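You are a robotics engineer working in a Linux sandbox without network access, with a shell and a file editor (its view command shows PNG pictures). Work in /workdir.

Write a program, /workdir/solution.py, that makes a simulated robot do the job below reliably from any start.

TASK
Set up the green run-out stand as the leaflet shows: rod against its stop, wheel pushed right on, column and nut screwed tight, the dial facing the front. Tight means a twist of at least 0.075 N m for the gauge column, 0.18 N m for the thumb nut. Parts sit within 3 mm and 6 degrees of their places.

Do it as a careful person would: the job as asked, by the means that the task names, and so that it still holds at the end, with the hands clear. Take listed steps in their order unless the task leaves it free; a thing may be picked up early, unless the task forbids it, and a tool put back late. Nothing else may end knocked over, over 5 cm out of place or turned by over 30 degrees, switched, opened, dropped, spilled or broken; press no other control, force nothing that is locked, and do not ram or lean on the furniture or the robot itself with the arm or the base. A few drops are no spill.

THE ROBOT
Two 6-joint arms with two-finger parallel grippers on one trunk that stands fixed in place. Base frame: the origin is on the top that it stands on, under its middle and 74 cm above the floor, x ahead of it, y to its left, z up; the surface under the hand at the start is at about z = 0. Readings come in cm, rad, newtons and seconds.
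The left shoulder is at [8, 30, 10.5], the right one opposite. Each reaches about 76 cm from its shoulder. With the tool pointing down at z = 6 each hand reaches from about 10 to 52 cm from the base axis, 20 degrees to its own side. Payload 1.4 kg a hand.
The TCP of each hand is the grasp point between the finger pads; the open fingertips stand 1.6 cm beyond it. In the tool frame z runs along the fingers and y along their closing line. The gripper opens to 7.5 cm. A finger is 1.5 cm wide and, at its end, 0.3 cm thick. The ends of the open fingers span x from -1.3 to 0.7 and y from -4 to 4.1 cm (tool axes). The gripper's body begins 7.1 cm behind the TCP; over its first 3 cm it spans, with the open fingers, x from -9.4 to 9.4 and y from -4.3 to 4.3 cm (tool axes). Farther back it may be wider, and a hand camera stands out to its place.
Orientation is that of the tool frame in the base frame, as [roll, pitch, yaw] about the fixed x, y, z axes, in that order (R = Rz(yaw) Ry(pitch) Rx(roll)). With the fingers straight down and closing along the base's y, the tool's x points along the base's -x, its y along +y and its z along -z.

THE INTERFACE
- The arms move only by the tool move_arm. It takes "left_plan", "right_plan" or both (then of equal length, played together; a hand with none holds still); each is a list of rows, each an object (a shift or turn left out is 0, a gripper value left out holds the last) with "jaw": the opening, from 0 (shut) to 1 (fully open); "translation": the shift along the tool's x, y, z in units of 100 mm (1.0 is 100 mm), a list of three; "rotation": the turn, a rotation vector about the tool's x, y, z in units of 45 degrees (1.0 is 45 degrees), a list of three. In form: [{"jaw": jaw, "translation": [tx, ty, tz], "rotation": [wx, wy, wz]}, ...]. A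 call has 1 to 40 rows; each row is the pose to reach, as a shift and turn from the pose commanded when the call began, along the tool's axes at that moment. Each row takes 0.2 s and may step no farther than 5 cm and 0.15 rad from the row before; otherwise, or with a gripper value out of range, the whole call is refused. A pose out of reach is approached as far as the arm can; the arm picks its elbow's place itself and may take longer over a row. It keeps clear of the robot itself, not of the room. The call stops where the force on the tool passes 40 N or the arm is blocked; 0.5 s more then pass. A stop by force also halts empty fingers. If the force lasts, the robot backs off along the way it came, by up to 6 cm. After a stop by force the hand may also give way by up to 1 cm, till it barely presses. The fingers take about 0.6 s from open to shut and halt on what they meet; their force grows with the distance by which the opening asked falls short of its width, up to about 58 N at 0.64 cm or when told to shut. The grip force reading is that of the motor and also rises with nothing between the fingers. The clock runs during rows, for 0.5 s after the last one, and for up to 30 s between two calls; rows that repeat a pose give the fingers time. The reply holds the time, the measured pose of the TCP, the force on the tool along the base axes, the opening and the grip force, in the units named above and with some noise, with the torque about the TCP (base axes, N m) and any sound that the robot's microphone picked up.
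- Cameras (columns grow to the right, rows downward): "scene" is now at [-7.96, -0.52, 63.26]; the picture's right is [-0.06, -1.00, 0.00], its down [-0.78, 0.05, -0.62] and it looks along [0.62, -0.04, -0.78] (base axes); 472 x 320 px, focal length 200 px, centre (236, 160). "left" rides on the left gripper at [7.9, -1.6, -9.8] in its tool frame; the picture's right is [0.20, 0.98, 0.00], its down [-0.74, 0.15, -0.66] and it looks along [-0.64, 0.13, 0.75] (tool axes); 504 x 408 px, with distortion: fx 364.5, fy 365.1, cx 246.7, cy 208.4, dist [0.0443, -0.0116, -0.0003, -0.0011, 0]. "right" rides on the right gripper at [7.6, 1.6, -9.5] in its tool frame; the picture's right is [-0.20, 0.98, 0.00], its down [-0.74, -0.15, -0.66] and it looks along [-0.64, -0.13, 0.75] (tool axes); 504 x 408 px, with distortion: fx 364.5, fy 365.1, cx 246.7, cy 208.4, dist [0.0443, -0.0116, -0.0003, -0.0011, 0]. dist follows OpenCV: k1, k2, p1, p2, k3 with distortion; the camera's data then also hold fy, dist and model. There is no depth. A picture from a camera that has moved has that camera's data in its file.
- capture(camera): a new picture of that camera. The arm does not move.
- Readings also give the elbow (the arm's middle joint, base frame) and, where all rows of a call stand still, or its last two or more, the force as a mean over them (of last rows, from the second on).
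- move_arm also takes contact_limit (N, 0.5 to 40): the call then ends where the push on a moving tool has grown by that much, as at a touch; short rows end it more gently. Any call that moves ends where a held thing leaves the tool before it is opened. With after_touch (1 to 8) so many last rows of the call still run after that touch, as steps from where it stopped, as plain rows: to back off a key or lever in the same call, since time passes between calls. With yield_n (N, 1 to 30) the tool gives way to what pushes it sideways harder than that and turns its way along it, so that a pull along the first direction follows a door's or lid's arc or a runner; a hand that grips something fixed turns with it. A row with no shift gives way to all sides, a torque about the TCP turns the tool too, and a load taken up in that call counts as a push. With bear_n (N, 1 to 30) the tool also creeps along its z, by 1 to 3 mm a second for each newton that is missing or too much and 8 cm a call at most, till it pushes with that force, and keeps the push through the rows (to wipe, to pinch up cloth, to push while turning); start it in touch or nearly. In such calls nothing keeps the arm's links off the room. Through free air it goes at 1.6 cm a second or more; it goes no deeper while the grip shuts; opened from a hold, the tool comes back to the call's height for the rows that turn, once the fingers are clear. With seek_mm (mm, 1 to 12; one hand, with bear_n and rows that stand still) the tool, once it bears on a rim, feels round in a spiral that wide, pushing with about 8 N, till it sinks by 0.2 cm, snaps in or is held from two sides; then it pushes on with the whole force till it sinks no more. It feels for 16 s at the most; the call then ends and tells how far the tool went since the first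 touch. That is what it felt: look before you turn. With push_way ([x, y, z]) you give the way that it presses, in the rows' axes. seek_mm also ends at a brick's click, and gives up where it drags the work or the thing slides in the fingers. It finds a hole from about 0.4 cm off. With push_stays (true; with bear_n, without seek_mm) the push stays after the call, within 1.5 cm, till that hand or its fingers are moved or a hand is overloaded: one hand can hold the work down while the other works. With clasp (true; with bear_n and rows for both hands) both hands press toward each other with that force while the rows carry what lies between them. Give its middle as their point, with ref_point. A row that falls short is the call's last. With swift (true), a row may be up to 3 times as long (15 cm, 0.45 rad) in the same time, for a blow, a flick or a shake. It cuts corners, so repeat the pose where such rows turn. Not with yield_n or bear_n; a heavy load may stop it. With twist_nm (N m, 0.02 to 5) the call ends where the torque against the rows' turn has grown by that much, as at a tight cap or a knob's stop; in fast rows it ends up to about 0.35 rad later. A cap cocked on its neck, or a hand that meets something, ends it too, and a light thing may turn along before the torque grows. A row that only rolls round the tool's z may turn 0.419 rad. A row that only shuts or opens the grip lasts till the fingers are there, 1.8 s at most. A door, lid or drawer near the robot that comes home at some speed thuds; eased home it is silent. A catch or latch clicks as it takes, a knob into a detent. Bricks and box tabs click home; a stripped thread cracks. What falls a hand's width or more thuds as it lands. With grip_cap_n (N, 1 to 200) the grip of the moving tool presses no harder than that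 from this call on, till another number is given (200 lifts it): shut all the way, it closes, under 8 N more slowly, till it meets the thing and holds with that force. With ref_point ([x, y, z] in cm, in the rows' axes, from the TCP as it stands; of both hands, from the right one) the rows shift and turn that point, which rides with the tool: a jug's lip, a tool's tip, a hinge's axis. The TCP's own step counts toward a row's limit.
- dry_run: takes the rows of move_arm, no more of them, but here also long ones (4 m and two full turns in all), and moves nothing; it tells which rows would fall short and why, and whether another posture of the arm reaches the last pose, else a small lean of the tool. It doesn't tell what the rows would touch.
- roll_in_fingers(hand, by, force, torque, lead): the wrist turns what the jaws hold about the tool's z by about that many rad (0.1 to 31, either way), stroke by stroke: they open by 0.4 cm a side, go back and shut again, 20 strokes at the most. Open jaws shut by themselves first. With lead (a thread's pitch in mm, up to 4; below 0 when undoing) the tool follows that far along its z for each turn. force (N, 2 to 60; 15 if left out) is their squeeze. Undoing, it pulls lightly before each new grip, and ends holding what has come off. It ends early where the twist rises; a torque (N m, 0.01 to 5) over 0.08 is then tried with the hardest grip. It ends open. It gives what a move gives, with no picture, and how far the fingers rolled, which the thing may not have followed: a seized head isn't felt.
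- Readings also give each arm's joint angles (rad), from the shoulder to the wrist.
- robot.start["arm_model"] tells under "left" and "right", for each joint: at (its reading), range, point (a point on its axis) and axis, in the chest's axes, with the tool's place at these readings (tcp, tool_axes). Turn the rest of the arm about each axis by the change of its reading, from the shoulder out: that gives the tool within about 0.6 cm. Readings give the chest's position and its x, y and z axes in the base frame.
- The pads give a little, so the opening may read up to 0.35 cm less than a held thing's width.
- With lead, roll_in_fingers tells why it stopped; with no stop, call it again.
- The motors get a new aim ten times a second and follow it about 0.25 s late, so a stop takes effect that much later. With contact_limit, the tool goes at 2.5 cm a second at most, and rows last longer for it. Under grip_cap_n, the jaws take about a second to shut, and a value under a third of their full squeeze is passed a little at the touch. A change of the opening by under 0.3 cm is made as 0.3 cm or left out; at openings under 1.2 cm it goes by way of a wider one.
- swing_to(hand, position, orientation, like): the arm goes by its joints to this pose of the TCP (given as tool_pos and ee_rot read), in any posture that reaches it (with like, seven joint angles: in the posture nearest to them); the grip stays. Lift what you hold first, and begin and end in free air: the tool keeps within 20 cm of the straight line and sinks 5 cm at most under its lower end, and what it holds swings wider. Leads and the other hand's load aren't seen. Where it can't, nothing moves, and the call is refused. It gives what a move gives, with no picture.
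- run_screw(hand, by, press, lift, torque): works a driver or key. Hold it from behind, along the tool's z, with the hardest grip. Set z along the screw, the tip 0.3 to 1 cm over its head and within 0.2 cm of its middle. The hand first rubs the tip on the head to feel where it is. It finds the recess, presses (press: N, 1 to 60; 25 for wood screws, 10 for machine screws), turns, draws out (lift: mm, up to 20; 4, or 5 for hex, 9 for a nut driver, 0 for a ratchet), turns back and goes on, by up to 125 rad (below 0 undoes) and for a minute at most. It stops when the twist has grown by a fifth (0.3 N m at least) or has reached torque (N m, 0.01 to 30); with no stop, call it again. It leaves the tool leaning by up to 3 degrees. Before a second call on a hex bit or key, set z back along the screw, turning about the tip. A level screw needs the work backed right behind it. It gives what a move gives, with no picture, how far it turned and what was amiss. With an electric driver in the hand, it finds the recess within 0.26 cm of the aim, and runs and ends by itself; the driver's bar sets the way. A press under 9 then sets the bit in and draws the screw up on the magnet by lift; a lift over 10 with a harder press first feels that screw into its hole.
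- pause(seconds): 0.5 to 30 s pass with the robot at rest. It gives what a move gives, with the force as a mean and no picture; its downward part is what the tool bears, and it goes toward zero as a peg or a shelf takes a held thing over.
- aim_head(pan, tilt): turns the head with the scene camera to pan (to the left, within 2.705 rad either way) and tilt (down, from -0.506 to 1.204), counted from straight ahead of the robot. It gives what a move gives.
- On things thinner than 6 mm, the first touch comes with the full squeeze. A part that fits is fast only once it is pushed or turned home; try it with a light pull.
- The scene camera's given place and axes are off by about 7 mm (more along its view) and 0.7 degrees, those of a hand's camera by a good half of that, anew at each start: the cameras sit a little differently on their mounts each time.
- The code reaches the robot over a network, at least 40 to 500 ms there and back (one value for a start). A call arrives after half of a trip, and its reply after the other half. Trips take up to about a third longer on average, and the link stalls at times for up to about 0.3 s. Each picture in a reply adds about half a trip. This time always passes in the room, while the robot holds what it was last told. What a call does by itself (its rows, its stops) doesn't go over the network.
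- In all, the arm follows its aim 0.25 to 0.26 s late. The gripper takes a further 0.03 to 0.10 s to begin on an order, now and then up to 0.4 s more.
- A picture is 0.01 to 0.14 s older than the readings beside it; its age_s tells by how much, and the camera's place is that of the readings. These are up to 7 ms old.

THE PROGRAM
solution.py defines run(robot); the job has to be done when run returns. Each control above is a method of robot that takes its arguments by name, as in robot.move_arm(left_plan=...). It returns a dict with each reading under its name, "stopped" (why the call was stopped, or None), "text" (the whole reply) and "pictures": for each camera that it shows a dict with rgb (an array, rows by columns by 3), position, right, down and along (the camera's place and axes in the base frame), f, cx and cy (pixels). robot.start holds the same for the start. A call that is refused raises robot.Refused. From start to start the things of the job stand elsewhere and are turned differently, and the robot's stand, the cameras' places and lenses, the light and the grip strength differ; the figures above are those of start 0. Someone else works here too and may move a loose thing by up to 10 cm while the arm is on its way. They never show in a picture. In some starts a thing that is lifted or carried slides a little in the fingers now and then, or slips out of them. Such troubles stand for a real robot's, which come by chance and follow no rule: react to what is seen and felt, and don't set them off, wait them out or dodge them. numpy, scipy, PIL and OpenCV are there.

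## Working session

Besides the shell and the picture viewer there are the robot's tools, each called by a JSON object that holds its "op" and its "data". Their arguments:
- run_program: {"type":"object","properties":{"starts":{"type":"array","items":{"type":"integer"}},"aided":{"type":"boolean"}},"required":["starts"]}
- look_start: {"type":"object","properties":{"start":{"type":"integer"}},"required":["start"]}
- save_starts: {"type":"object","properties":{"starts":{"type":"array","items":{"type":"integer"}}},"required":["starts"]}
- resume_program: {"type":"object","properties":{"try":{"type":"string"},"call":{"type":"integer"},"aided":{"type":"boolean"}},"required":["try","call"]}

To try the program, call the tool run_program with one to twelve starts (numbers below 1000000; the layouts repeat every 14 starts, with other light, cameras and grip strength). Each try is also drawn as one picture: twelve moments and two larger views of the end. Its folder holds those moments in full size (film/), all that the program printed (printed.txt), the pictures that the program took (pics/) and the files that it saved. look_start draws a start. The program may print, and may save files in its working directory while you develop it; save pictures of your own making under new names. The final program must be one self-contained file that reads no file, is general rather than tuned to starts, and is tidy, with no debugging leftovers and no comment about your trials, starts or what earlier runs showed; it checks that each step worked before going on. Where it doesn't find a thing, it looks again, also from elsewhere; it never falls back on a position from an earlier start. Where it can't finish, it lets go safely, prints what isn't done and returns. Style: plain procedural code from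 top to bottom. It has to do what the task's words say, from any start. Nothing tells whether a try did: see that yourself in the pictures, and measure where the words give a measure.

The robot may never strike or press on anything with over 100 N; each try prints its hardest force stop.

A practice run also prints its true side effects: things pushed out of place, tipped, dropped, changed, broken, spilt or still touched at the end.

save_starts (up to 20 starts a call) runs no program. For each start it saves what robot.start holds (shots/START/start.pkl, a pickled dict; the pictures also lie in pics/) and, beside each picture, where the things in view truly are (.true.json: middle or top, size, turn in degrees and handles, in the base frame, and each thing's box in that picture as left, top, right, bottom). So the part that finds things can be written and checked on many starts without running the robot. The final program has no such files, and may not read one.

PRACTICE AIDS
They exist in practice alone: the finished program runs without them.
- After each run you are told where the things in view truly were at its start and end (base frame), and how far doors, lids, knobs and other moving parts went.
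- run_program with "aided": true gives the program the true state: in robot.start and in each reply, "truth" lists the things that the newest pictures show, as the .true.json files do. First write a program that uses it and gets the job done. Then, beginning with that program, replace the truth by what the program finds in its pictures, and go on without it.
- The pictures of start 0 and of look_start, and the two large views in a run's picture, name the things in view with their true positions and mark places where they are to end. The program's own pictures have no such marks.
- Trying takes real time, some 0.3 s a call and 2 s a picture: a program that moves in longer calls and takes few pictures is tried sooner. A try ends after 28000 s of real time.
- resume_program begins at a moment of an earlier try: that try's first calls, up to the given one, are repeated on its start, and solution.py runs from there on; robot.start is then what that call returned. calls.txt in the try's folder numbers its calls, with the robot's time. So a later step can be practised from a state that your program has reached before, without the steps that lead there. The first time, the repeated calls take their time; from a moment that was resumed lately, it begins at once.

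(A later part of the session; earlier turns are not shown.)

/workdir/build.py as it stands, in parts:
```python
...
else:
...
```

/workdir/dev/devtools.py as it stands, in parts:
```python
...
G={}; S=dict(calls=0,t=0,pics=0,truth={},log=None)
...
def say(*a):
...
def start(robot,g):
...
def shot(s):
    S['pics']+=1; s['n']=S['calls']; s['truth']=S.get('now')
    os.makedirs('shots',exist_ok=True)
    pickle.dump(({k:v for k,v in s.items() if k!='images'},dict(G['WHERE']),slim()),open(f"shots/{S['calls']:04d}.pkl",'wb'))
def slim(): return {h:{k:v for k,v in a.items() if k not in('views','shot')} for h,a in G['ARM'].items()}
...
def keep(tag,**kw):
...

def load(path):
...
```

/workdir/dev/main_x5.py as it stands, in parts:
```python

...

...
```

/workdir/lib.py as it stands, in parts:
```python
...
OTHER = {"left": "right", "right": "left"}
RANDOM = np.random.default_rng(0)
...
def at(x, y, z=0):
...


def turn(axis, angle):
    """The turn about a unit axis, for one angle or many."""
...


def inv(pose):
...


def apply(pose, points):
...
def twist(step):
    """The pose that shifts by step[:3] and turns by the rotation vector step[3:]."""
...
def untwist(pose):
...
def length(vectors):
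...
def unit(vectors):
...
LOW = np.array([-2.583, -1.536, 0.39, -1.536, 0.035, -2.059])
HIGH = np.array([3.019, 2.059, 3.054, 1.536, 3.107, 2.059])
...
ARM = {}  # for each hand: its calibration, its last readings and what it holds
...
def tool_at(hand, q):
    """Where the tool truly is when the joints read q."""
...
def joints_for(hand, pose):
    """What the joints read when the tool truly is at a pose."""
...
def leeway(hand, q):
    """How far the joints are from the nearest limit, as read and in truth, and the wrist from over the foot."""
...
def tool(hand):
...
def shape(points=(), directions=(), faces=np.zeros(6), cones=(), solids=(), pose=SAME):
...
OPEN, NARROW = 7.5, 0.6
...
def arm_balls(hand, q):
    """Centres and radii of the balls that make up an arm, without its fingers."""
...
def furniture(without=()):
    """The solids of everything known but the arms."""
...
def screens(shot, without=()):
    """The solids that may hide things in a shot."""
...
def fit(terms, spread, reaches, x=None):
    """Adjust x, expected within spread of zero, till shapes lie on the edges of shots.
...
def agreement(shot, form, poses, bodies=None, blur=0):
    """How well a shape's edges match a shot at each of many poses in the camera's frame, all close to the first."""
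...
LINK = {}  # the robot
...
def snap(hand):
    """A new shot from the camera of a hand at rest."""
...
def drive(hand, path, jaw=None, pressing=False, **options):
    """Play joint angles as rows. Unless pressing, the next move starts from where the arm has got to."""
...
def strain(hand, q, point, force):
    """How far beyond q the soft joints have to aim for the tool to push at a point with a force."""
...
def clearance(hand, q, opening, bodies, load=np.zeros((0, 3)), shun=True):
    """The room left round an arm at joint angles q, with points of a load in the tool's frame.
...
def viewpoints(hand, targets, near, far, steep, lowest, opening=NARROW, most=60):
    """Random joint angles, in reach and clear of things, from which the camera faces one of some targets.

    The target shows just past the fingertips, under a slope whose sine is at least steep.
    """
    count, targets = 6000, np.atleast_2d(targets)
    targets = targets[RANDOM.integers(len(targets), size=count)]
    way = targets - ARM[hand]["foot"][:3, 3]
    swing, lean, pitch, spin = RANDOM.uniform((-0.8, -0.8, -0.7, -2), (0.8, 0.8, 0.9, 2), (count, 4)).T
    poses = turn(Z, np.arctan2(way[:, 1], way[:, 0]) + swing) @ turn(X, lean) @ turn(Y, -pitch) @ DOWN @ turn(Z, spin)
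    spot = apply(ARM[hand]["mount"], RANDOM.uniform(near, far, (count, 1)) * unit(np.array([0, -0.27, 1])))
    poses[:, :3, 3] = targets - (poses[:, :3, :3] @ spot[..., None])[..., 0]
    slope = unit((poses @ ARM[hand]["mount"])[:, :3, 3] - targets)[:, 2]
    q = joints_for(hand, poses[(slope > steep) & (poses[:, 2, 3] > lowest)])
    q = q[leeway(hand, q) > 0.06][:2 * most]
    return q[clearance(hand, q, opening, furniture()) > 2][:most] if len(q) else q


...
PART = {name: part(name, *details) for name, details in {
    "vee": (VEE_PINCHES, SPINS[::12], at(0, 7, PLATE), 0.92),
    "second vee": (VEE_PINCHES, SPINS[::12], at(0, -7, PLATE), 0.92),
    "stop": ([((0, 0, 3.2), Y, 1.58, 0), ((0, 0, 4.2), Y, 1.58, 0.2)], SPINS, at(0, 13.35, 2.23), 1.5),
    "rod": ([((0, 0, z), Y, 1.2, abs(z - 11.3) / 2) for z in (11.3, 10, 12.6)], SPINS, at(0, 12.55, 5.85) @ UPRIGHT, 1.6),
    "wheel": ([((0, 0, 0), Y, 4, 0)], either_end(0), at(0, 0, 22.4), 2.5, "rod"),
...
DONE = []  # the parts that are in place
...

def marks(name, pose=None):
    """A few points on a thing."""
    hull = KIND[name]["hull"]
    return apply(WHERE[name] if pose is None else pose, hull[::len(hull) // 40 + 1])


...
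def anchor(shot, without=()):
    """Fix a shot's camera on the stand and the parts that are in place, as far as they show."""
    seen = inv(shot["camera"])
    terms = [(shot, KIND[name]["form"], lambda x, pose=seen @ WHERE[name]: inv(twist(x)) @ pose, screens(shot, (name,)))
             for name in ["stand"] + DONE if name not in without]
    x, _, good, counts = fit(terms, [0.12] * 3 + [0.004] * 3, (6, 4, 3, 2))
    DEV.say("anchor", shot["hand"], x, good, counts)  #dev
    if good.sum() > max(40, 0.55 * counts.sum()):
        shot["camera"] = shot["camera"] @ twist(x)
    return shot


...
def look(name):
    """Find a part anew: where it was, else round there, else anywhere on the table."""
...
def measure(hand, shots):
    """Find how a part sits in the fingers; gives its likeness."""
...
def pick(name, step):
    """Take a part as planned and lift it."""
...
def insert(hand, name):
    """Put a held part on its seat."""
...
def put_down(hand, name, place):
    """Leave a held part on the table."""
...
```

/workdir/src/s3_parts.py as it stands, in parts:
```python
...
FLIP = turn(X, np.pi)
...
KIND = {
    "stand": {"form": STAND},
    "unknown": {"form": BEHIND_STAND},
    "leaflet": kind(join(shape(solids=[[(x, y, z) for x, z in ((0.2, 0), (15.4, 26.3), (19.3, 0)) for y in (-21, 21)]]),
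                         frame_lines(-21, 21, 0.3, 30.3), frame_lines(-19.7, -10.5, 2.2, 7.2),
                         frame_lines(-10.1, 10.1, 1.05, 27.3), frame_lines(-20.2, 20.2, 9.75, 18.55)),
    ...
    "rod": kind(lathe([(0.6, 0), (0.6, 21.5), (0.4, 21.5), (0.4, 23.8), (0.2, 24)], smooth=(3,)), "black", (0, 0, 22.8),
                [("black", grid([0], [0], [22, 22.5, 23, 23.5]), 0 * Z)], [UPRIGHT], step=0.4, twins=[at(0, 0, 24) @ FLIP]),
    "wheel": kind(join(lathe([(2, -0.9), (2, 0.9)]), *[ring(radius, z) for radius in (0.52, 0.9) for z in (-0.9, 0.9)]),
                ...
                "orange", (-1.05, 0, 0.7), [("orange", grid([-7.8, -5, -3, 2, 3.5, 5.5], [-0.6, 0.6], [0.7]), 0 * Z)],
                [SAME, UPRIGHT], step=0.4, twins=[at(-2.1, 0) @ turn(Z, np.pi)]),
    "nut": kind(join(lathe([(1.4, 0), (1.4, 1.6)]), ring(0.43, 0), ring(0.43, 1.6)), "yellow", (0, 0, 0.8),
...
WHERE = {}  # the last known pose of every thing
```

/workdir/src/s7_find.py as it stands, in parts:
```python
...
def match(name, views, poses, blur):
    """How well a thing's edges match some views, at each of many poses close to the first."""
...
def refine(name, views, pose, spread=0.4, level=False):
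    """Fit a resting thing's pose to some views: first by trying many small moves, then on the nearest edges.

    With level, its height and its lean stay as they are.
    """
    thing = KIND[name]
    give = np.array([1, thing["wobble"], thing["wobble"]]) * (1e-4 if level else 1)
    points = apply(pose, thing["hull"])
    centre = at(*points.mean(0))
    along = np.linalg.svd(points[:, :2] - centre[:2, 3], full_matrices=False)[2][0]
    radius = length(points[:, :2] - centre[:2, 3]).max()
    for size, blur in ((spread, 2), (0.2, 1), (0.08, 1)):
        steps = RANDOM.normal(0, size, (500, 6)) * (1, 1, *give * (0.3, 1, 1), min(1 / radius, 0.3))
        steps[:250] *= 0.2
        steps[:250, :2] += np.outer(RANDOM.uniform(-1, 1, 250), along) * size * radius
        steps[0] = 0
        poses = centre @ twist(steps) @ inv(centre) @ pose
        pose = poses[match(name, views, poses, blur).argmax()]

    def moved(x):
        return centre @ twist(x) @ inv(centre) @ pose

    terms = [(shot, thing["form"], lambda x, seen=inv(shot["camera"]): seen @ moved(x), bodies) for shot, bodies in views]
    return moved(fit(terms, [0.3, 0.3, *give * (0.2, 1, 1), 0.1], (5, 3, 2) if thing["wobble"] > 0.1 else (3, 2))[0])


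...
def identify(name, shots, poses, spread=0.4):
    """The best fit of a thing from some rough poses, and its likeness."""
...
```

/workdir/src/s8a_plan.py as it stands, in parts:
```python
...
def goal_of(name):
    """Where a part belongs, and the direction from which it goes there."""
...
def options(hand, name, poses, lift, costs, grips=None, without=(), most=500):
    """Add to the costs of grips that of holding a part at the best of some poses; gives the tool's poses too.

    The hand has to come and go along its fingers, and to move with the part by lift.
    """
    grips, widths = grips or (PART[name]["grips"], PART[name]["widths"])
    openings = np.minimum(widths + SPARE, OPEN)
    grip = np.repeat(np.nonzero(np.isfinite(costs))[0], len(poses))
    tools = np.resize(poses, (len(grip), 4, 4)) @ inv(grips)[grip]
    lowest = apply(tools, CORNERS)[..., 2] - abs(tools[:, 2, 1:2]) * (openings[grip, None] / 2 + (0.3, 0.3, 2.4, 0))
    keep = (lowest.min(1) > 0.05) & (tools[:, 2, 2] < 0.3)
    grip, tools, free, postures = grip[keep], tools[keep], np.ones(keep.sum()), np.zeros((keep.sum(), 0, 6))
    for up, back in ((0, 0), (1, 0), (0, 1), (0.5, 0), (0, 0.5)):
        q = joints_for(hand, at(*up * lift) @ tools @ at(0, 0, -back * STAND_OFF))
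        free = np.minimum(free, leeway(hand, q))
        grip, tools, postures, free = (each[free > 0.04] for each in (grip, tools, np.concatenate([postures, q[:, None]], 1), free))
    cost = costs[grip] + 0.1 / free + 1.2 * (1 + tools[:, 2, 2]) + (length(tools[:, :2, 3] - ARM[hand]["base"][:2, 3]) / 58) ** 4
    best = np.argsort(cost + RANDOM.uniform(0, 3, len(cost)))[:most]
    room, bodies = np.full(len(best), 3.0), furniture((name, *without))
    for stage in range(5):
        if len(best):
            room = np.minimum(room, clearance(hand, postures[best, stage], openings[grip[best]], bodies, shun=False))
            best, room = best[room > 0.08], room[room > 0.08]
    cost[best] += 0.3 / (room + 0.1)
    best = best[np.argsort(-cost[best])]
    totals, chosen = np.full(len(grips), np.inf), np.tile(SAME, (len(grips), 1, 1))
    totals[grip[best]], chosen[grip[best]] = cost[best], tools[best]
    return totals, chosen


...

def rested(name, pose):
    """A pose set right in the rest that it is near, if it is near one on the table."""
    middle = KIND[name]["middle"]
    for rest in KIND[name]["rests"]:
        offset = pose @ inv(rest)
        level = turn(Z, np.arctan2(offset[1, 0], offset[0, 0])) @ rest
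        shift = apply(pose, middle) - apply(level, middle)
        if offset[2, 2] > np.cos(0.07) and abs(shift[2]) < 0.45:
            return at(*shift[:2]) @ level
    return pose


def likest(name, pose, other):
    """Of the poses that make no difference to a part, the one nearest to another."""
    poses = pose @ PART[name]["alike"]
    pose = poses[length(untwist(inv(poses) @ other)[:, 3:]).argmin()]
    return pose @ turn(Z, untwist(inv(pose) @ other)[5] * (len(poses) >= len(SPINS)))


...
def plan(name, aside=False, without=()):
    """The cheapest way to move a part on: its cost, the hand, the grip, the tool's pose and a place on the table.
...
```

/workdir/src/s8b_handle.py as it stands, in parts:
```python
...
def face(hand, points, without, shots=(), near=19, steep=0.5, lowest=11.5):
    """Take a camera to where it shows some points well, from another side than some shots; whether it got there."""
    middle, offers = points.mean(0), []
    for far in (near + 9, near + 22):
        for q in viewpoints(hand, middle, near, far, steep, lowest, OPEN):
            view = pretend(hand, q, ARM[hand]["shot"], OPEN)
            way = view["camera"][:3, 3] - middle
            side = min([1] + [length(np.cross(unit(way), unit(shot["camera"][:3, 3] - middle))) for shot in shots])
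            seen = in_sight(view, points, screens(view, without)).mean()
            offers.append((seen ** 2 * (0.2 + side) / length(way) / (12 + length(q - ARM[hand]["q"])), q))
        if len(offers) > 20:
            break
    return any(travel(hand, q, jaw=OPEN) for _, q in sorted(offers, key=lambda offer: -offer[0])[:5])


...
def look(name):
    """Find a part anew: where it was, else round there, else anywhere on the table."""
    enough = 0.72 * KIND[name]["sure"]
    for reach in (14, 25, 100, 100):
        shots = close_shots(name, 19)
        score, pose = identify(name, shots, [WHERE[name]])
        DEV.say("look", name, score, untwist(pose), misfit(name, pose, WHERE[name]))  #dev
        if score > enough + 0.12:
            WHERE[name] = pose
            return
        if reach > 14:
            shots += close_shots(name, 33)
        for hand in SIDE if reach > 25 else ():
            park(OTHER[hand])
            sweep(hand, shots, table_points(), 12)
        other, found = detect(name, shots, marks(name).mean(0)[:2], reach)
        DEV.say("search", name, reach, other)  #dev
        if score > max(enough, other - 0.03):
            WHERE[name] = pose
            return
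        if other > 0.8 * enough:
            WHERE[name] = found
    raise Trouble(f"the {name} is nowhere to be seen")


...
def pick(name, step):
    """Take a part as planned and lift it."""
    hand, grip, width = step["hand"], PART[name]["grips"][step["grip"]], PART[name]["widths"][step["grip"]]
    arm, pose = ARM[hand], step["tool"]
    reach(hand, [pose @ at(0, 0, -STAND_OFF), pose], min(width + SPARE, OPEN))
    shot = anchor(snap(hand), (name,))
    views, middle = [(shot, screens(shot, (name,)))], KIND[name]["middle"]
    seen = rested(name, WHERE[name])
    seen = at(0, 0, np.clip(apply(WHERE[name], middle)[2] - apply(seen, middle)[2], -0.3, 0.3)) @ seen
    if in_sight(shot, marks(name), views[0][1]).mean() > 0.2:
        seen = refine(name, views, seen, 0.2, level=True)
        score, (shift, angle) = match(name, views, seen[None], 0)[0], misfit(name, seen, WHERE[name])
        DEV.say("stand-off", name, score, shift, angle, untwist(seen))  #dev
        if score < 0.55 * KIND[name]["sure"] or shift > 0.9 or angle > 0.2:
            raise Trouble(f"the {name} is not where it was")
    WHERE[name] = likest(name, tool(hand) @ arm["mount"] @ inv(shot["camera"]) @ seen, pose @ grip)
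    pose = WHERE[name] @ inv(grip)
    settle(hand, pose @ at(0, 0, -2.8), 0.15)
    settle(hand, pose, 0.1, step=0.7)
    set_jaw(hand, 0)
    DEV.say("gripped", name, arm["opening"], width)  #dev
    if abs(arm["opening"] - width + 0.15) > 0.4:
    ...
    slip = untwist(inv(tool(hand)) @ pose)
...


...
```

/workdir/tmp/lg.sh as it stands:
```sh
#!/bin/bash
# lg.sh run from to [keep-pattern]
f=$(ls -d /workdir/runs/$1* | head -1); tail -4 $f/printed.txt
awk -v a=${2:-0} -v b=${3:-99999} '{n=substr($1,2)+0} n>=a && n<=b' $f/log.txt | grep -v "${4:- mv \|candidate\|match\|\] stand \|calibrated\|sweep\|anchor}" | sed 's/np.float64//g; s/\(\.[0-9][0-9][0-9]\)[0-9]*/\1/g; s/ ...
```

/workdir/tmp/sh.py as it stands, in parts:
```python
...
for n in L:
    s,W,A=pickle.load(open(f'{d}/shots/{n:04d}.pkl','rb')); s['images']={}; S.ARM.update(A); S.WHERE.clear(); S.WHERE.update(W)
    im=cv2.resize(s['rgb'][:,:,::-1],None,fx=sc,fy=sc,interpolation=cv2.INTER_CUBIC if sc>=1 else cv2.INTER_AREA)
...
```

View /workdir/tmp/a.png

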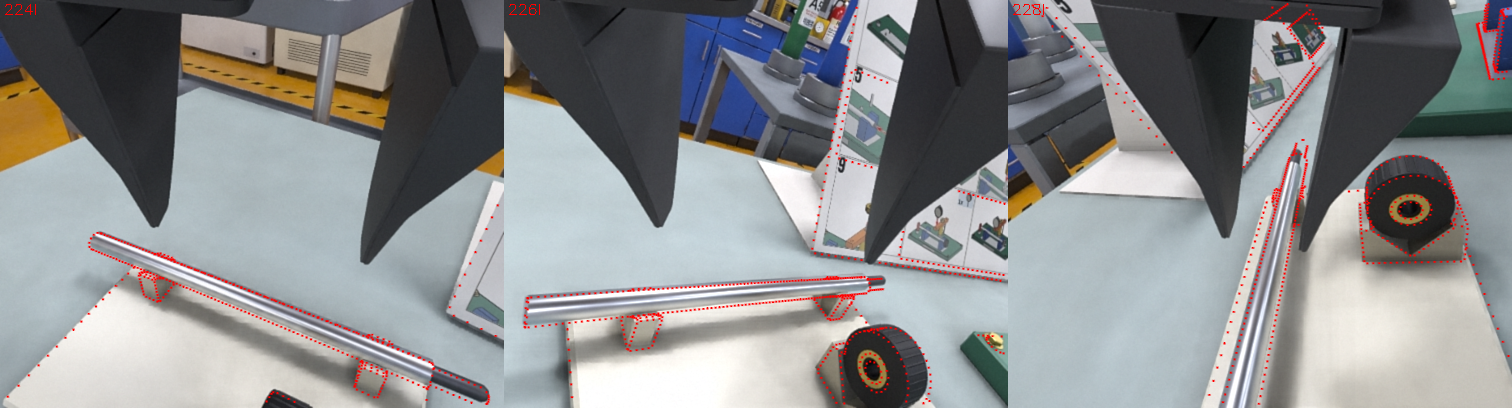

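```bash
cd /workdir; python - <<'E'
p='src/s7_find.py'; s=open(p).read()
s=s.replace('''        steps[:250, :2] += np.outer(RANDOM.uniform(-1, 1, 250), along) * size * radius
''','''        steps[:250, :2] += np.outer(RANDOM.uniform(-1, 1, 250), along) * size * radius * (not level)
''')
s=s.replace('''        pose = poses[match(name, views, poses, blur).argmax()]
''','''        pose = poses[(match(name, views, poses, blur) - 0.01 * length(steps[:, :3])).argmax()]
''')
open(p,'w').write(s)
p='src/s3_parts.py'; s=open(p).read()
s=s.replace('twins=[at(0, 0, 24) @ FLIP]),','twins=[at(0, 0, 24) @ FLIP], wobble=0.005),')
s=s.replace('twins=[at(-2.1, 0) @ turn(Z, np.pi)]),','twins=[at(-2.1, 0) @ turn(Z, np.pi)], wobble=0.012),')
open(p,'w').write(s)
p='src/s8a_plan.py'; s=open(p).read()
a=s.index('def rested('); b=s.index('def likest(')
s=s[:a]+'''def rested(name, pose, play=0.0):
    """A pose set level in the rest that it is near; if it is about on the table, within play of that."""
    middle = KIND[name]["middle"]
    for rest in KIND[name]["rests"]:
        offset = pose @ inv(rest)
        level = turn(Z, np.arctan2(offset[1, 0], offset[0, 0])) @ rest
        shift = apply(pose, middle) - apply(level, middle)
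        if offset[2, 2] > np.cos(0.07):
            return at(*shift[:2], np.clip(shift[2], -play, play) if shift[2] < 0.45 else shift[2]) @ level
    return pose


'''+s[b:]
open(p,'w').write(s)
p='src/s8b_handle.py'; s=open(p).read()
s=s.replace('''    views, middle = [(shot, screens(shot, (name,)))], KIND[name]["middle"]
    seen = rested(name, WHERE[name])
    seen = at(0, 0, np.clip(apply(WHERE[name], middle)[2] - apply(seen, middle)[2], -0.3, 0.3)) @ seen
''','''    views, seen = [(shot, screens(shot, (name,)))], rested(name, WHERE[name], 0.2)
''')
s=s.replace('''    middle, offers = points.mean(0), []
''','''    middle, offers = points.mean(0), []
    shrink = np.linalg.inv(np.linalg.cholesky(np.cov(points.T) + 4 * np.eye(3)))  # a view along a long thing adds little
''')
s=s.replace('''length(np.cross(unit(way), unit(shot["camera"][:3, 3] - middle)))''','''length(np.cross(unit(shrink @ way), unit(shrink @ (shot["camera"][:3, 3] - middle))))''')
s=s.replace('identify(name, shots, [WHERE[name]])','identify(name, shots, [rested(name, WHERE[name], 0.2)])')
open(p,'w').write(s)
E
python build.py dev/main_x5.py
```

```text
1629 lines
```

{"op": "resume_program", "data": {"try": "018_start0", "call": 222, "aided": true}}

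```text
start 0: the program crashed; ended at 631 s after 48 calls; force stops 0; side effects: ro left is still touched; picture: runs/020_start0/film.png
truly, at the start (base frame, cm): dowelled vee block middle [16.1, 18.8, 2.3], turned 64.0 degrees; dowelled vee block middle [27.0, 30.6, 2.3], turned 95.0 degrees; end stop middle [38.2, -38.0, 3.7], turned -84.0 degrees; test rod middle [44.4, 32.6, 3.2], turned -79.0 degrees; turning wheel middle [38.5, 27.4, 4.2], turned -79.0 degrees; height sleeve middle [47.4, -17.2, 2.5], turned -88.0 degrees; gauge arm middle [43.7, -28.8, 0.7], turned -90.0 degrees; dial gauge middle [40.0, -13.8, 3.2], turned -112.0 degrees; gauge column middle [16.2, -24.1, 0.9], turned -147.0 degrees; thumb nut middle [29.5, -28.2, 0.8], turned 48.0 degrees; cradle board middle [40.9, 31.9, 1.6], turned -79.0 degrees; gauge board middle [42.2, -37.6, 2.8], turned -84.0 degrees; leaflet middle [62.4, 2.1, 13.3], turned -90.0 degrees
truly, at the end (base frame, cm): dowelled vee block middle [30.0, 3.5, 4.5], turned 90.0 degrees; dowelled vee block middle [30.0, -10.5, 4.5], turned 90.0 degrees; end stop middle [30.0, 9.9, 4.9], turned 34.0 degrees; test rod middle [30.0, -3.1, 5.9], turned -90.0 degrees; turning wheel middle [38.5, 27.4, 4.2], turned -79.0 degrees; height sleeve middle [47.4, -17.2, 2.5], turned -88.0 degrees; gauge arm middle [43.7, -28.8, 0.7], turned -90.0 degrees; dial gauge middle [16.4, -2.0, 1.0], turned 56.0 degrees; gauge column middle [16.2, -24.1, 0.9], turned -147.0 degrees; thumb nut middle [29.5, -28.2, 0.8], turned 48.0 degrees; cradle board middle [40.9, 31.9, 1.6], turned -79.0 degrees; gauge board middle [42.1, -37.6, 2.8], turned -84.0 degrees; leaflet middle [62.4, 2.1, 13.3], turned -90.0 degrees
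Traceback (most recent call last):
  File "solution.py", line 1629, in run
    hand = move('wheel'); DEV.keep('wheel_on', hand=hand)
  File "solution.py", line 1618, in move
    pick(name, step)
    ~~~~^^^^^^^^^^^^
  File "solution.py", line 1506, in pick
    raise Trouble(f"the fingers did not close on the {name}")
<run_path>.Trouble: the fingers did not close on the wheel
```

```bash
cd /workdir; tmp/lg.sh 020
```

```text
    ~~~~^^^^^^^^^^^^
  File "solution.py", line 1506, in pick
    raise Trouble(f"the fingers did not close on the {name}")
<run_path>.Trouble: the fingers did not close on the wheel
[226 537s] look rod 0.856 [12.313 47.905 3.244 1.569 0.147 0.148] ((0.181), (0.003))
[226 537s] plan rod 1.578 left [14.239 37.066 3.652 1.835 2.166 0.129] False
[228 544s] stand-off rod 0.758 0.579 0.005 [12.192 48.468 3.163 1.566 0.145 0.145]
[234 553s] gripped rod 1.18 1.2
[239 565s] measure rod 0.633 [-0.035 -0.001 -0.123 -0. -0.002 -0.001] [ 46 149] [ 72 197]
[239 565s] measure rod 0.771 [-0.563 0.037 -0.009 0.015 -0.006 0.002] [ 49 176] [ 70 196]
[239 565s] held rod [ 0.042 12.294 8.99 1.343 1.015 -1.015] fk [ 0.023 -0.109 0.024 0.005 0.004 0.005]
[242 570s] lower 2.199 2.256 [-0.111 -0.058 2.256] [-0.004 -0.001 -0. ]
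[243 571s] lower 1.849 2.029 [-0.006 0.038 2.029] [-0.005 -0.001 0.003]
[244 573s] lower 1.499 1.68 [ 0.007 -0.03 1.68 ] [-0.007 -0.002 0.001]
[245 574s] lower 1.149 1.462 [ 0.036 -0.028 1.462] [-0.009 -0.004 0.001]
[246 576s] lower 0.799 1.06 [-0.006 0.006 1.06 ] [-0.007 -0.002 0.001]
[247 577s] lower 0.449 0.859 [-0.008 -0.064 0.859] [-0.009 -0.004 0.001]
[248 578s] lower 0.079 0.372 [0.038 0.023 0.372] [-0.007 -0.004 0.001]
[249 580s] lower -0.536 -0.107 [ 0.071 -0.044 -0.107] [-0.011 -0.006 0. ]
[250 581s] lower -1.389 -0.153 [ 0.155 -0.113 -0.153] [-0.008 -0.014 -0.004]
[250 581s] inserted rod 0 -0.153
[252 581s] measure rod 0.618 [-0.043 0.001 -0.035 0.002 0.003 0.01 ] [ 40 119] [ 74 169]
[252 581s] measure rod 0.743 [-0.022 0.118 -0.024 -0.002 0.003 -0.009] [ 40 144] [ 71 167]
[252 581s] held rod [ 0.064 12.459 5.761 1.322 1.001 -1.006] fk [ 0.035 -0.145 -0.029 0.002 0.001 0.005]
[260 601s] look rod 0.726 [ 0.012 12.554 5.833 1.325 0.995 -1.014] ((0.165), (0.008))
[260 601s] kept rod
[265 617s] look wheel 0.717 [ 8.563 30.972 4.203 1.572 0.148 0.149] ((0.100), (0.024))
[265 617s] plan wheel 2.718 left [ 8.51 31.245 4.053 1.913 2.314 -0.167] False
[267 625s] stand-off wheel 0.715 0.114 0.006 [ 8.463 30.917 4.203 1.566 0.149 0.149]
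[270 631s] gripped wheel 4.75 4
```

```bash
cd /workdir; python - <<'E'
p='src/s7_find.py'; s=open(p).read()
s=s.replace('''- 0.01 * length(steps[:, :3])).argmax()]''','''- (0.15 if level else 0.01) * length(steps[:, :3])).argmax()]''')
s=s.replace('''    return moved(fit(terms, [0.3, 0.3, *give * (0.2, 1, 1), 0.1], (5, 3, 2) if thing["wobble"] > 0.1 else (3, 2))[0])''',
'''    shift = 0.04 if level else 0.3
    return moved(fit(terms, [shift, shift, *give * (0.2, 1, 1), 0.1], (5, 3, 2) if thing["wobble"] > 0.1 else (3, 2))[0])''')
open(p,'w').write(s)
p='src/s8a_plan.py'; s=open(p).read()
s=s.replace('''    for stage in range(5):
        if len(best):
            room = np.minimum(room, clearance(hand, postures[best, stage], openings[grip[best]], bodies, shun=False))
''','''    for stage, jaws in ((0, openings), (0, widths), (1, widths), (2, openings), (3, widths), (4, openings)):
        if len(best):
            room = np.minimum(room, clearance(hand, postures[best, stage], jaws[grip[best]], bodies, shun=False))
''')
open(p,'w').write(s)
E
cat > dev/main_x5.py <<'E'

def move(name, aside=False):
    for k in range(3):
        look(name); step = plan(name, aside); DEV.say('plan', name, step['cost'], step['hand'], untwist(step['tool']), step['place'] is not None); hand = step['hand']
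        pick(name, step)
        if step['place'] is None:
            insert(hand, name); return hand
        put_down(hand, name, step['place'])
        if aside: return

def run(robot):
    robot = DEV.start(robot, globals()); LINK['robot'] = robot
    DEV.load('020_start0/rod')
    hand = move('wheel'); DEV.keep('wheel_on', hand=hand)
    arm = ARM[hand]; DEV.say(tool(hand)); goal = likest('wheel', goal_of('wheel')[0], WHERE['wheel']); way = goal_of('wheel')[1]
    for f in (1, 2, 3, 4, 6, 8):
        h = (WHERE['wheel'] - goal)[:3, 3] @ way
        q = joints_for(hand, at(*way * h) @ goal @ inv(arm['grip']))
        aim = q + strain(hand, q, WHERE['wheel'][:3, 3], -way * f)
        drive(hand, list(np.linspace(arm['aim'], aim, 5)[1:]), pressing=True)
        DEV.say('push', f, WHERE['wheel'][:3, 3] - goal[:3, 3], untwist(WHERE['wheel'] @ inv(goal))[3:], arm['force'], arm['torque'], (arm['aim'] - arm['q']))
    measure(hand, [anchor(snap(hand)), anchor(snap(OTHER[hand]))])
E
python build.py dev/main_x5.py
```

```text
1636 lines
```

{"op": "resume_program", "data": {"try": "020_start0", "call": 260, "aided": true}}

```text
start 0: the program ran to its end; ended at 662 s after 31 calls; force stops 0; side effects: ro wheel is still touched; picture: runs/021_start0/film.png
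truly, at the start (base frame, cm): dowelled vee block middle [16.1, 18.8, 2.3], turned 64.0 degrees; dowelled vee block middle [27.0, 30.6, 2.3], turned 95.0 degrees; end stop middle [38.2, -38.0, 3.7], turned -84.0 degrees; test rod middle [44.4, 32.6, 3.2], turned -79.0 degrees; turning wheel middle [38.5, 27.4, 4.2], turned -79.0 degrees; height sleeve middle [47.4, -17.2, 2.5], turned -88.0 degrees; gauge arm middle [43.7, -28.8, 0.7], turned -90.0 degrees; dial gauge middle [40.0, -13.8, 3.2], turned -112.0 degrees; gauge column middle [16.2, -24.1, 0.9], turned -147.0 degrees; thumb nut middle [29.5, -28.2, 0.8], turned 48.0 degrees; cradle board middle [40.9, 31.9, 1.6], turned -79.0 degrees; gauge board middle [42.2, -37.6, 2.8], turned -84.0 degrees; leaflet middle [62.4, 2.1, 13.3], turned -90.0 degrees
truly, at the end (base frame, cm): dowelled vee block middle [30.0, 3.5, 4.5], turned 90.0 degrees; dowelled vee block middle [30.0, -10.5, 4.5], turned 90.0 degrees; test rod middle [30.0, -2.8, 5.9], turned -90.0 degrees; turning wheel middle [29.7, -15.7, 5.9], turned -90.0 degrees; height sleeve middle [47.4, -17.2, 2.5], turned -88.0 degrees; gauge arm middle [43.7, -28.8, 0.7], turned -90.0 degrees; dial gauge middle [16.4, -2.0, 1.0], turned 56.0 degrees; gauge column middle [16.2, -24.1, 0.9], turned -147.0 degrees; thumb nut middle [29.5, -28.2, 0.8], turned 48.0 degrees; gauge board middle [42.1, -37.6, 2.8], turned -84.0 degrees; leaflet middle [62.4, 2.1, 13.3], turned -90.0 degrees
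```

```bash
cd /workdir; W=220 tmp/lg.sh 021
```

```text
[265 615s] look wheel 0.719 [ 8.632 30.999 4.119 1.573 0.149 0.152] ((0.142), (0.026))
[265 615s] plan wheel 3.393 left [ 8.585 31.243 5.243 1.911 2.316 -0.167] False
[267 622s] stand-off wheel 0.712 0.19 0.007 [ 8.479 30.887 4.119 1.566 0.149 0.149]
[270 628s] gripped wheel 3.88 4
[274 639s] measure wheel 0.639 [-0.138 0.019 0.122 -0.001 -0.021 -0.004] [75] [94]
[274 639s] measure wheel 0.636 [-0.147 0.02 0.132 -0.001 -0.02 0.001] [73] [94]
[274 639s] held wheel [ 0.058 -14.205 6.457 1.398 0.772 -0.818] fk [ 0. 0. 0. -0. -0. -0.]
[277 644s] lower 3.123 3.141 [-0.078 -3.142 -0.267] [0.008 0.003 0. ]
[278 645s] lower 2.773 2.743 [-0.011 -2.744 -0.107] [0. 0. 0.003]
[279 646s] lower 2.423 2.612 [ 0.008 -2.611 0.129] [-0.009 -0.002 0.001]
[280 648s] lower 2.073 2.497 [-0.03 -2.496 0.119] [-0.019 -0.007 -0.002]
[281 649s] lower 1.723 2.441 [-0.019 -2.439 0.162] [-0.026 -0.009 -0.002]
[281 649s] inserted wheel 0 2.441
[283 649s] measure wheel 0.571 [-0.029 -0.001 0.032 -0.001 0.001 -0.004] [59 0] [84 0]
[283 649s] measure wheel 0.572 [-0.034 -0.001 0.037 -0. 0.003 -0.006] [59 0] [84 0]
[283 649s] held wheel [ -0.18 -12.321 6.149 1.39 0.78 -0.813] fk [ 0. 0. 0. 0. 0. -0.]
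[283 649s] kept wheel_on
[283 649s] [[ 0.095 0.856 0.509 -0.814]
 [ 0.982 0.004 -0.189 -11.829]
 [ -0.164 0.518 -0.84 7.151]
 [ 0. 0. 0. 1. ]]
[284 652s] push 1 [ 0.037 -2.506 0.138] [-0.011 -0.002 0.004] [-1.1 2.1 -1. ] [-0.08 0.04 -0.01] [-0.002 0.009 -0.009 0.026 0.009 -0.003]
[285 654s] push 2 [ 0.142 -2.443 -0.092] [ 0.001 -0.003 0.004] [-3.3 8.7 -3. ] [-0.07 -0.04 0.06] [-0.004 -0.001 0.003 0.032 0.012 -0. ]
[286 656s] push 3 [ 0.174 -2.425 -0.101] [-0.004 -0.007 0.005] [ 0. -3.5 -0.1] [ 0.03 -0.01 -0.03] [-0.007 0.004 -0.004 0.058 0.019 -0. ]
[287 657s] push 4 [ 0.184 -2.374 -0.113] [-0.002 -0.006 0.004] [-0.1 -2. -1.8] [-0.06 -0.02 0. ] [-0.01 0.004 -0. 0.071 0.027 0.001]
[288 659s] push 6 [ 0.206 -2.282 -0.089] [-0.002 -0.008 0.005] [ 1.1 -8.5 1.3] [-0.02 0.07 -0.03] [-0.017 0.008 0.002 0.102 0.041 0.001]
[289 660s] push 8 [ 0.291 -2.212 -0.088] [-0.007 -0.011 0.007] [-1.1 -2.7 -4.6] [-0.13 -0.01 -0.01] [-0.022 0.011 0.001 0.139 0.055 0.001]
[291 660s] measure wheel 0.523 [ 0.01 0.002 -0.01 0. -0.003 0.002] [55 0] [80 0]
[291 660s] measure wheel 0.569 [-0.108 -0.003 0.027 -0.016 0.049 0.013] [57 0] [77 0]
[291 660s] held wheel [ 0.139 -12.108 5.908 1.448 0.803 -0.755] fk [ 0. 0. -0. 0. -0. -0.]
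```

```bash
cd /workdir; W=200 tmp/lg.sh 021 270 276 xxx; python tmp/sh.py 021 1.0 3 -o 274 282 290; python - <<'E'
import cv2,glob,numpy as np
a=cv2.imread('/workdir/tmp/a.png'); f=sorted(glob.glob('/workdir/runs/021_start0/film/*'))
print(f); b=cv2.imread(f[-3]); b=cv2.resize(b,None,fx=1.6,fy=1.6); c=np.zeros((b.shape[0],a.shape[1],3),np.uint8); c[:,:b.shape[1]]=b; cv2.imwrite('/workdir/tmp/a.png',np.vstack([a,c]))
E
```

```text
[270 628s] mv l 4 [ 8.54 31.15 5.22] lag [ 0.01 -0. 0.08] [ 0. -0.002 -0.002] F [-1.7 0.4 0.3] T [-0.01 -0.03 0. ] w 3.88 58.1 
[270 628s] gripped wheel 3.88 4
[271 630s] mv l 6 [ 8.42 31.16 8.22] lag [ 0.11 -0.01 0.55] [-0.001 -0.016 0.003] F [ 0. -0.4 -1.6] T [ 0.01 0. -0.02] w 3.88 58.3 
[272 632s] mv r 7 [ -0.84 -35.28 29.69] lag [ 0. -0.09 -0.1 ] [ 0.003 -0.001 -0.003] F [0. 1.1 0.7] T [-0.01 0.02 0.02] w 7.45 0.0 
[273 639s] mv l 28 [ -0.56 -13.75 7.43] lag [-0.2 0.18 -0.47] [ 0.004 0.01 -0.001] F [-0.7 0.1 0.8] T [-0.01 0. -0.01] w 3.88 58.2 
[274 639s] anchor left [ 0.011 -0.087 0.103 0.003 -0. -0. ] [24 0 5 0 9] [63 0 32 0 38]
[274 639s] measure wheel 0.639 [-0.138 0.019 0.122 -0.001 -0.021 -0.004] [75] [94]
[274 639s] measure wheel 0.636 [-0.147 0.02 0.132 -0.001 -0.02 0.001] [73] [94]
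[274 639s] held wheel [ 0.058 -14.205 6.457 1.398 0.772 -0.818] fk [ 0. 0. 0. -0. -0. -0.]
[275 641s] mv l 2 [ -0.84 -13.03 6.55] lag [ 0.02 -0.09 0.49] [-0.008 -0.001 -0.001] F [-0.4 -1.8 -0.1] T [ 0.02 0.02 -0.01] w 3.88 57.2 
[276 642s] mv l 2 [ -0.81 -13.16 7.15] lag [-0.01 0.05 -0.12] [-0. -0.004 -0.001] F [ 2.9 -6.9 1.7] T [ 0.04 -0.04 0.01] w 3.88 58.3 
[274, 282, 290]
['/workdir/runs/021_start0/film/00_529s.png', '/workdir/runs/021_start0/film/01_529s.png', '/workdir/runs/021_start0/film/02_560s.png', '/workdir/runs/021_start0/film/03_560s.png', '/workdir/runs/021_start0/film/04_592s.png', '/workdir/runs/021_start0/film/05_592s.png', '/workdir/runs/021_start0/film/06_624s.png', '/workdir/runs/021_start0/film/07_624s.png', '/workdir/runs/021_start0/film/08_659s.png', '/workdir/runs/021_start0/film/09_659s.png', '/workdir/runs/021_start0/film/10_662s.png', '/workdir/runs/021_start0/film/11_662s.png']
```

View /workdir/tmp/a.png

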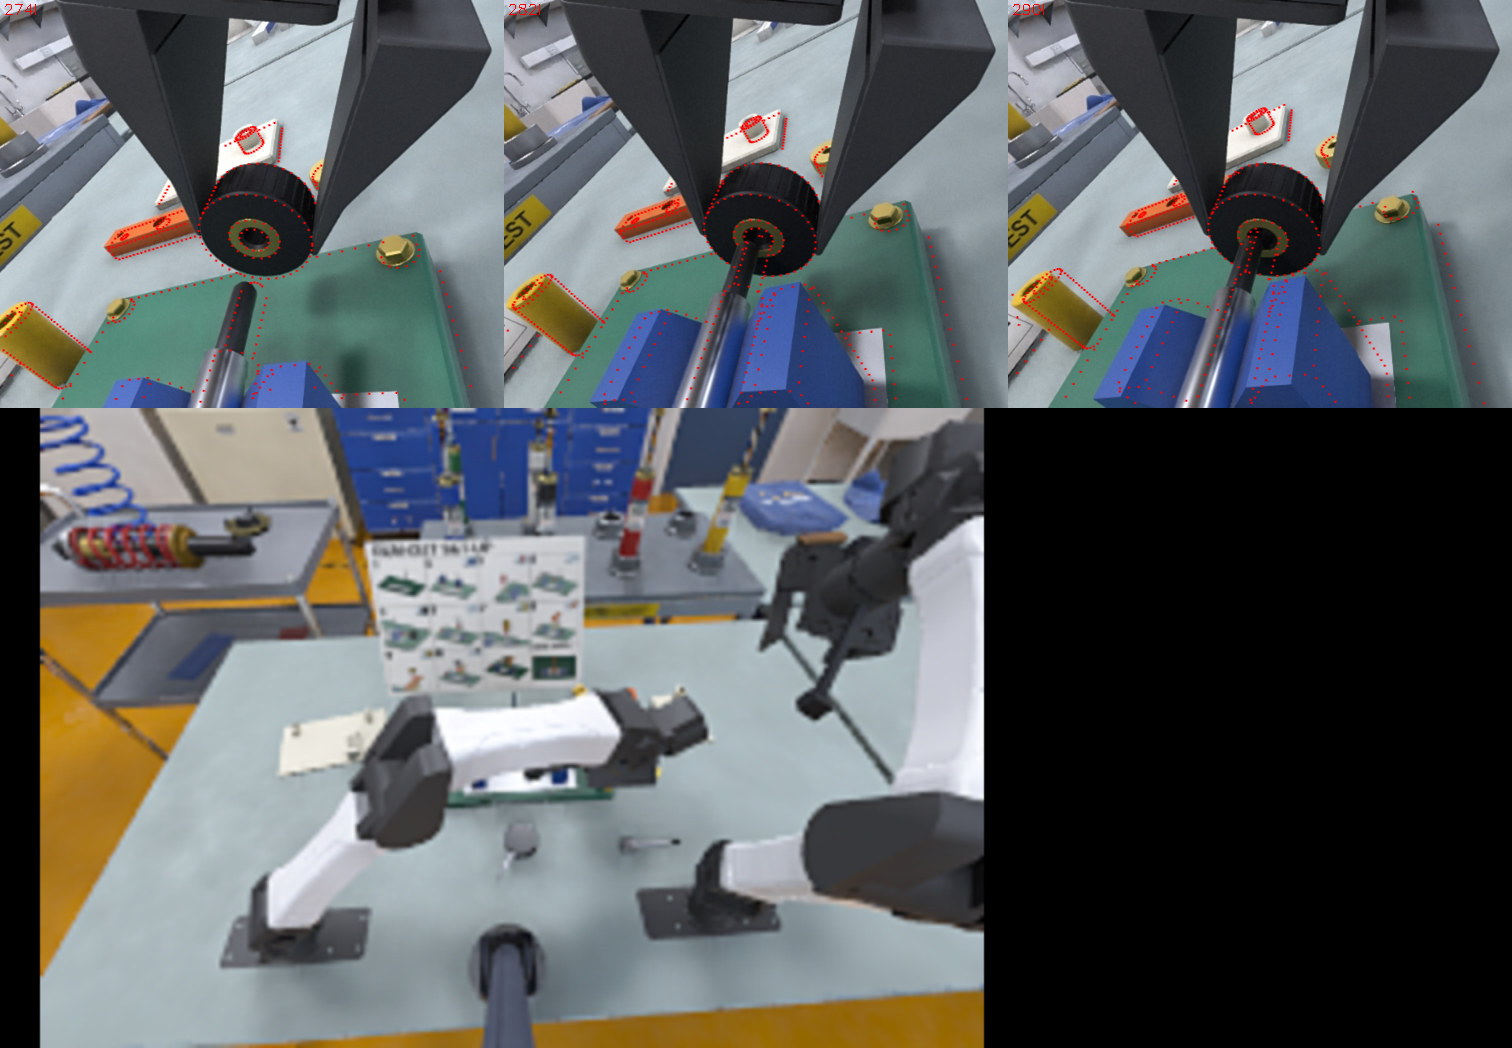

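```bash
cd /workdir; python - <<'E'
p='src/s8b_handle.py'; s=open(p).read()
a=s.index('    seen = inv(shot["camera"])\n    terms = [(shot, KIND[name]["form"], lambda x, pose'); b=s.index('    DEV.say("anchor"')
s=s[:a]+'''    seen = inv(shot["camera"])
    terms = [(shot, KIND[name]["form"], lambda x, pose=seen @ WHERE[name]: inv(twist(x)) @ pose, screens(shot, (name,)))
             for name in ["stand"] + DONE if name not in without]
    steps = np.r_[np.zeros((1, 6)), RANDOM.normal(0, 1, (700, 6)) * CAMERA_SPREAD]
    scores, counts = zip(*[agreement(shot, form, place(steps), bodies, 2) for _, form, place, bodies in terms])
    start = steps[(np.dot(counts, scores) - 0.3 * length(steps / CAMERA_SPREAD) ** 2).argmax()]
    x, _, good, counts = fit(terms, CAMERA_SPREAD / 2, (5, 4, 3, 2), start)
'''+s[b:]
s=s.replace('''def marks(''','''CAMERA_SPREAD = np.array([0.3, 0.3, 0.3, 0.006, 0.006, 0.006])  # how far a camera may be from where the joints put it


def marks(''')
open(p,'w').write(s)
E
python build.py lib; cat > dev/state.py <<'E'
import sys,pickle,glob,numpy as np
sys.path.insert(0,'/workdir'); sys.path.insert(0,'/workdir/dev'); import lib as S, devtools as DEV
from lib import *
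DEV.G.update(vars(S))
def rundir(r): return glob.glob(f'/workdir/runs/{r}*')[0]
def state(r,n,done=None):
    """restore the state at a shot; gives the shot with its camera from the joints"""
    d=pickle.load(open(f'{rundir(r)}/shots/{n:04d}.pkl','rb')); s,W,A=d[:3]; s['images']={}; ARM.update(A); WHERE.clear(); WHERE.update(W)
    for a in ARM.values(): a['shot']=s; a.setdefault('views',[])
    DONE[:]=d[3] if len(d)>3 else list(PART)[:done or 0]
    return s
E
sed -i "s/dict(G\['WHERE'\]),slim())/dict(G['WHERE']),slim(),list(G.get('DONE',[])))/" dev/devtools.py; sed -i "s/s,W,A=pickle.load(open(f'{d}\/shots\/{n:04d}.pkl','rb'));/s,W,A=pickle.load(open(f'{d}\/shots\/{n:04d}.pkl','rb'))[:3];/" tmp/sh.py
cat > tmp/t.py <<'E'
import sys; sys.path.insert(0,'/workdir/dev')
from state import *
for n in (274,282,290):
    s=state('021',n,4); anchor(s)
s=state('021',274,4)
print(ARM['right']['base'][:3,3],ARM['left']['base'][:3,3])
for far in (25,38,45):
    print(far,len(viewpoints('right',(0,-12,6),16,far,0.25,7,OPEN)))
cl=S.clearance
def spy(*a,**k):
    r=cl(*a,**k); print(len(r),np.sort(r)[::-1][:8]); return r
S.clearance=spy
viewpoints('right',(0,-12,6),16,38,0.25,7,OPEN)
E
python tmp/t.py
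```

```text
1620 lines
[0 0s cpu1] anchor left [-0.23   0.034 -0.11   0.004 -0.003 -0.001] [50  0  9  0 32] [63  0 31  0 38]
[0 0s cpu1] anchor left [-0.232 -0.003  0.101  0.004 -0.004  0.001] [58  0 61  0 27] [66  0 75  0 50]
[0 0s cpu1] anchor left [-0.419  0.111  0.246 -0.001 -0.004 -0.003] [59  0 66  0 28] [66  0 79  0 50]
[-24.056 -26.042   0.   ] [-23.93   33.737   0.   ]
25 0
38 0
45 0
120 [-2.699 -3.468 -3.501 -3.657 -3.908 -4.162 -4.23  -4.269]
```

```bash
cd /workdir; python - <<'E'
p='src/s5_motion.py'; s=open(p).read()
s=s.replace("RANDOM.uniform((-0.8, -0.8, -0.7, -2), (0.8, 0.8, 0.9, 2), (count, 4)).T","RANDOM.uniform((-1, -1.1, -0.7, -2), (1, 1.1, 0.9, 2), (count, 4)).T")
s=s.replace("count, targets = 6000,","count, targets = 12000,")
s=s.replace('''    q = q[leeway(hand, q) > 0.06][:2 * most]
    return q[clearance(hand, q, opening, furniture()) > 2][:most] if len(q) else q
''','''    q, free = q[leeway(hand, q) > 0.06], []
    for first in range(0, len(q), 150):
        if len(free) < most:
            free += list(q[first:first + 150][clearance(hand, q[first:first + 150], opening, furniture()) > 2])
    return np.reshape(free[:most], (-1, 6))
''')
open(p,'w').write(s)
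E
python build.py lib; cat > tmp/t.py <<'E'
import sys,time; sys.path.insert(0,'/workdir/dev')
from state import *
s=state('021',274,4)
for far in (25,38,45):
    t=time.process_time(); Q=viewpoints('right',(0,-12,6),16,far,0.25,7,OPEN); print(far,len(Q),time.process_time()-t)
    for q in Q[:5]: print(q,(tool_at('right',q)@ARM['right']['mount'])[:3,3])
for q in ARM['left']['booked']: print(np.c_[arm_balls('left',q)[0],arm_balls('left',q)[1]][6:18].round(0)); break
E
python tmp/t.py
```

```text
1623 lines
25 0 4.762319852
38 0 1.4043343289999992
45 0 1.0395640700000008
[[-17.  12.  27.   5.]
 [-17.   9.  32.   4.]
 [-15.   4.  31.   4.]
 [-14.  -1.  31.   4.]
 [-12.  -5.  30.   4.]
 [-11.  -9.  29.   4.]
 [-10. -12.  29.   4.]
 [ -9. -15.  26.   4.]
 [ -9. -18.  23.   4.]
 [-10. -14.  21.   4.]
 [ -7. -16.  18.   4.]
 [ -6. -11.  17.   2.]]
```

```bash
cd /workdir; export OMP_NUM_THREADS=1 OPENBLAS_NUM_THREADS=1; sed -i 's/RANDOM.uniform((-1, -1.1, -0.7, -2), (1, 1.1, 0.9, 2), (count, 4)).T/RANDOM.uniform((-1.2, -1.1, -0.7, -np.pi), (1.2, 1.1, 1.2, np.pi), (count, 4)).T/' src/s5_motion.py; python build.py lib; cat > tmp/t.py <<'E'
import sys,time; sys.path.insert(0,'/workdir/dev')
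from state import *
s=state('021',274,4)
for far in (25,38,45):
    t=time.process_time(); Q=viewpoints('right',(0,-12,6),16,far,0.25,7,OPEN); print(far,len(Q),time.process_time()-t)
    for q in Q[:5]: print(q,(tool_at('right',q)@ARM['right']['mount'])[:3,3])
q=RANDOM.uniform(LOW,HIGH,(400000,6)); q=q[leeway('right',q)>0.06]; C=tool_at('right',q)@ARM['right']['mount']
p=apply(inv(C),np.array([0,-12,6.])); ok=(abs(p[:,0]/p[:,2])<0.4)&(p[:,1]/p[:,2]<0)&(p[:,1]/p[:,2]>-0.45)&(p[:,2]>12)&(p[:,2]<45); q=q[ok]; C=C[ok]; r=clearance('right',q,OPEN,furniture()); print(len(q),(r>2).sum())
for i in np.argsort(-r)[:10]: print(q[i],C[i,:3,3],r[i].round(1),tool_at('right',q[i])[:3,2])
E
python tmp/t.py
```

```text
1623 lines
25 0 1.7628955579999999
38 0 0.9108744
45 0 0.7624256230000004
646 3
[-0.412 -0.137  1.677  1.359  1.158 -1.91 ] [  0.556 -46.38   25.363] 3.0 [ 0.315  0.337 -0.887]
[-0.86   0.233  2.114  1.254  0.519  1.415] [  5.62  -41.857  24.624] 3.0 [ 0.525  0.757 -0.389]
[-0.692  0.125  2.179  1.288  0.634 -1.623] [-11.199 -38.737   5.762] 2.6 [ 0.323  0.816 -0.478]
[-1.019  0.204  2.395  1.255  0.629  1.9  ] [  2.527 -44.62   13.803] 1.9 [ 0.508  0.774 -0.378]
[-0.693  0.43   2.078  1.314  0.47   1.168] [  7.854 -37.965  21.809] 1.8 [ 0.367  0.881 -0.299]
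[-0.348  0.209  1.802  1.374  0.778  1.994] [ 16.955 -28.111  26.064] 1.8 [ 0.056  0.765 -0.641]
[-0.661 -0.47   2.258  1.188  0.937 -1.81 ] [-11.228 -43.3    14.061] 1.6 [ 0.445  0.448 -0.775]
[-1.186  0.395  2.286  1.405  0.767  1.978] [  0.063 -49.166   8.484] 1.5 [ 0.489  0.808 -0.327]
[-0.554 -0.174  2.111  1.245  0.91  -1.448] [-10.672 -40.808  12.946] 1.4 [ 0.272  0.593 -0.758]
[-0.992  0.014  2.46   1.431  0.955 -1.716] [-23.481 -36.551   6.668] 1.2 [ 0.202  0.831 -0.518]
```

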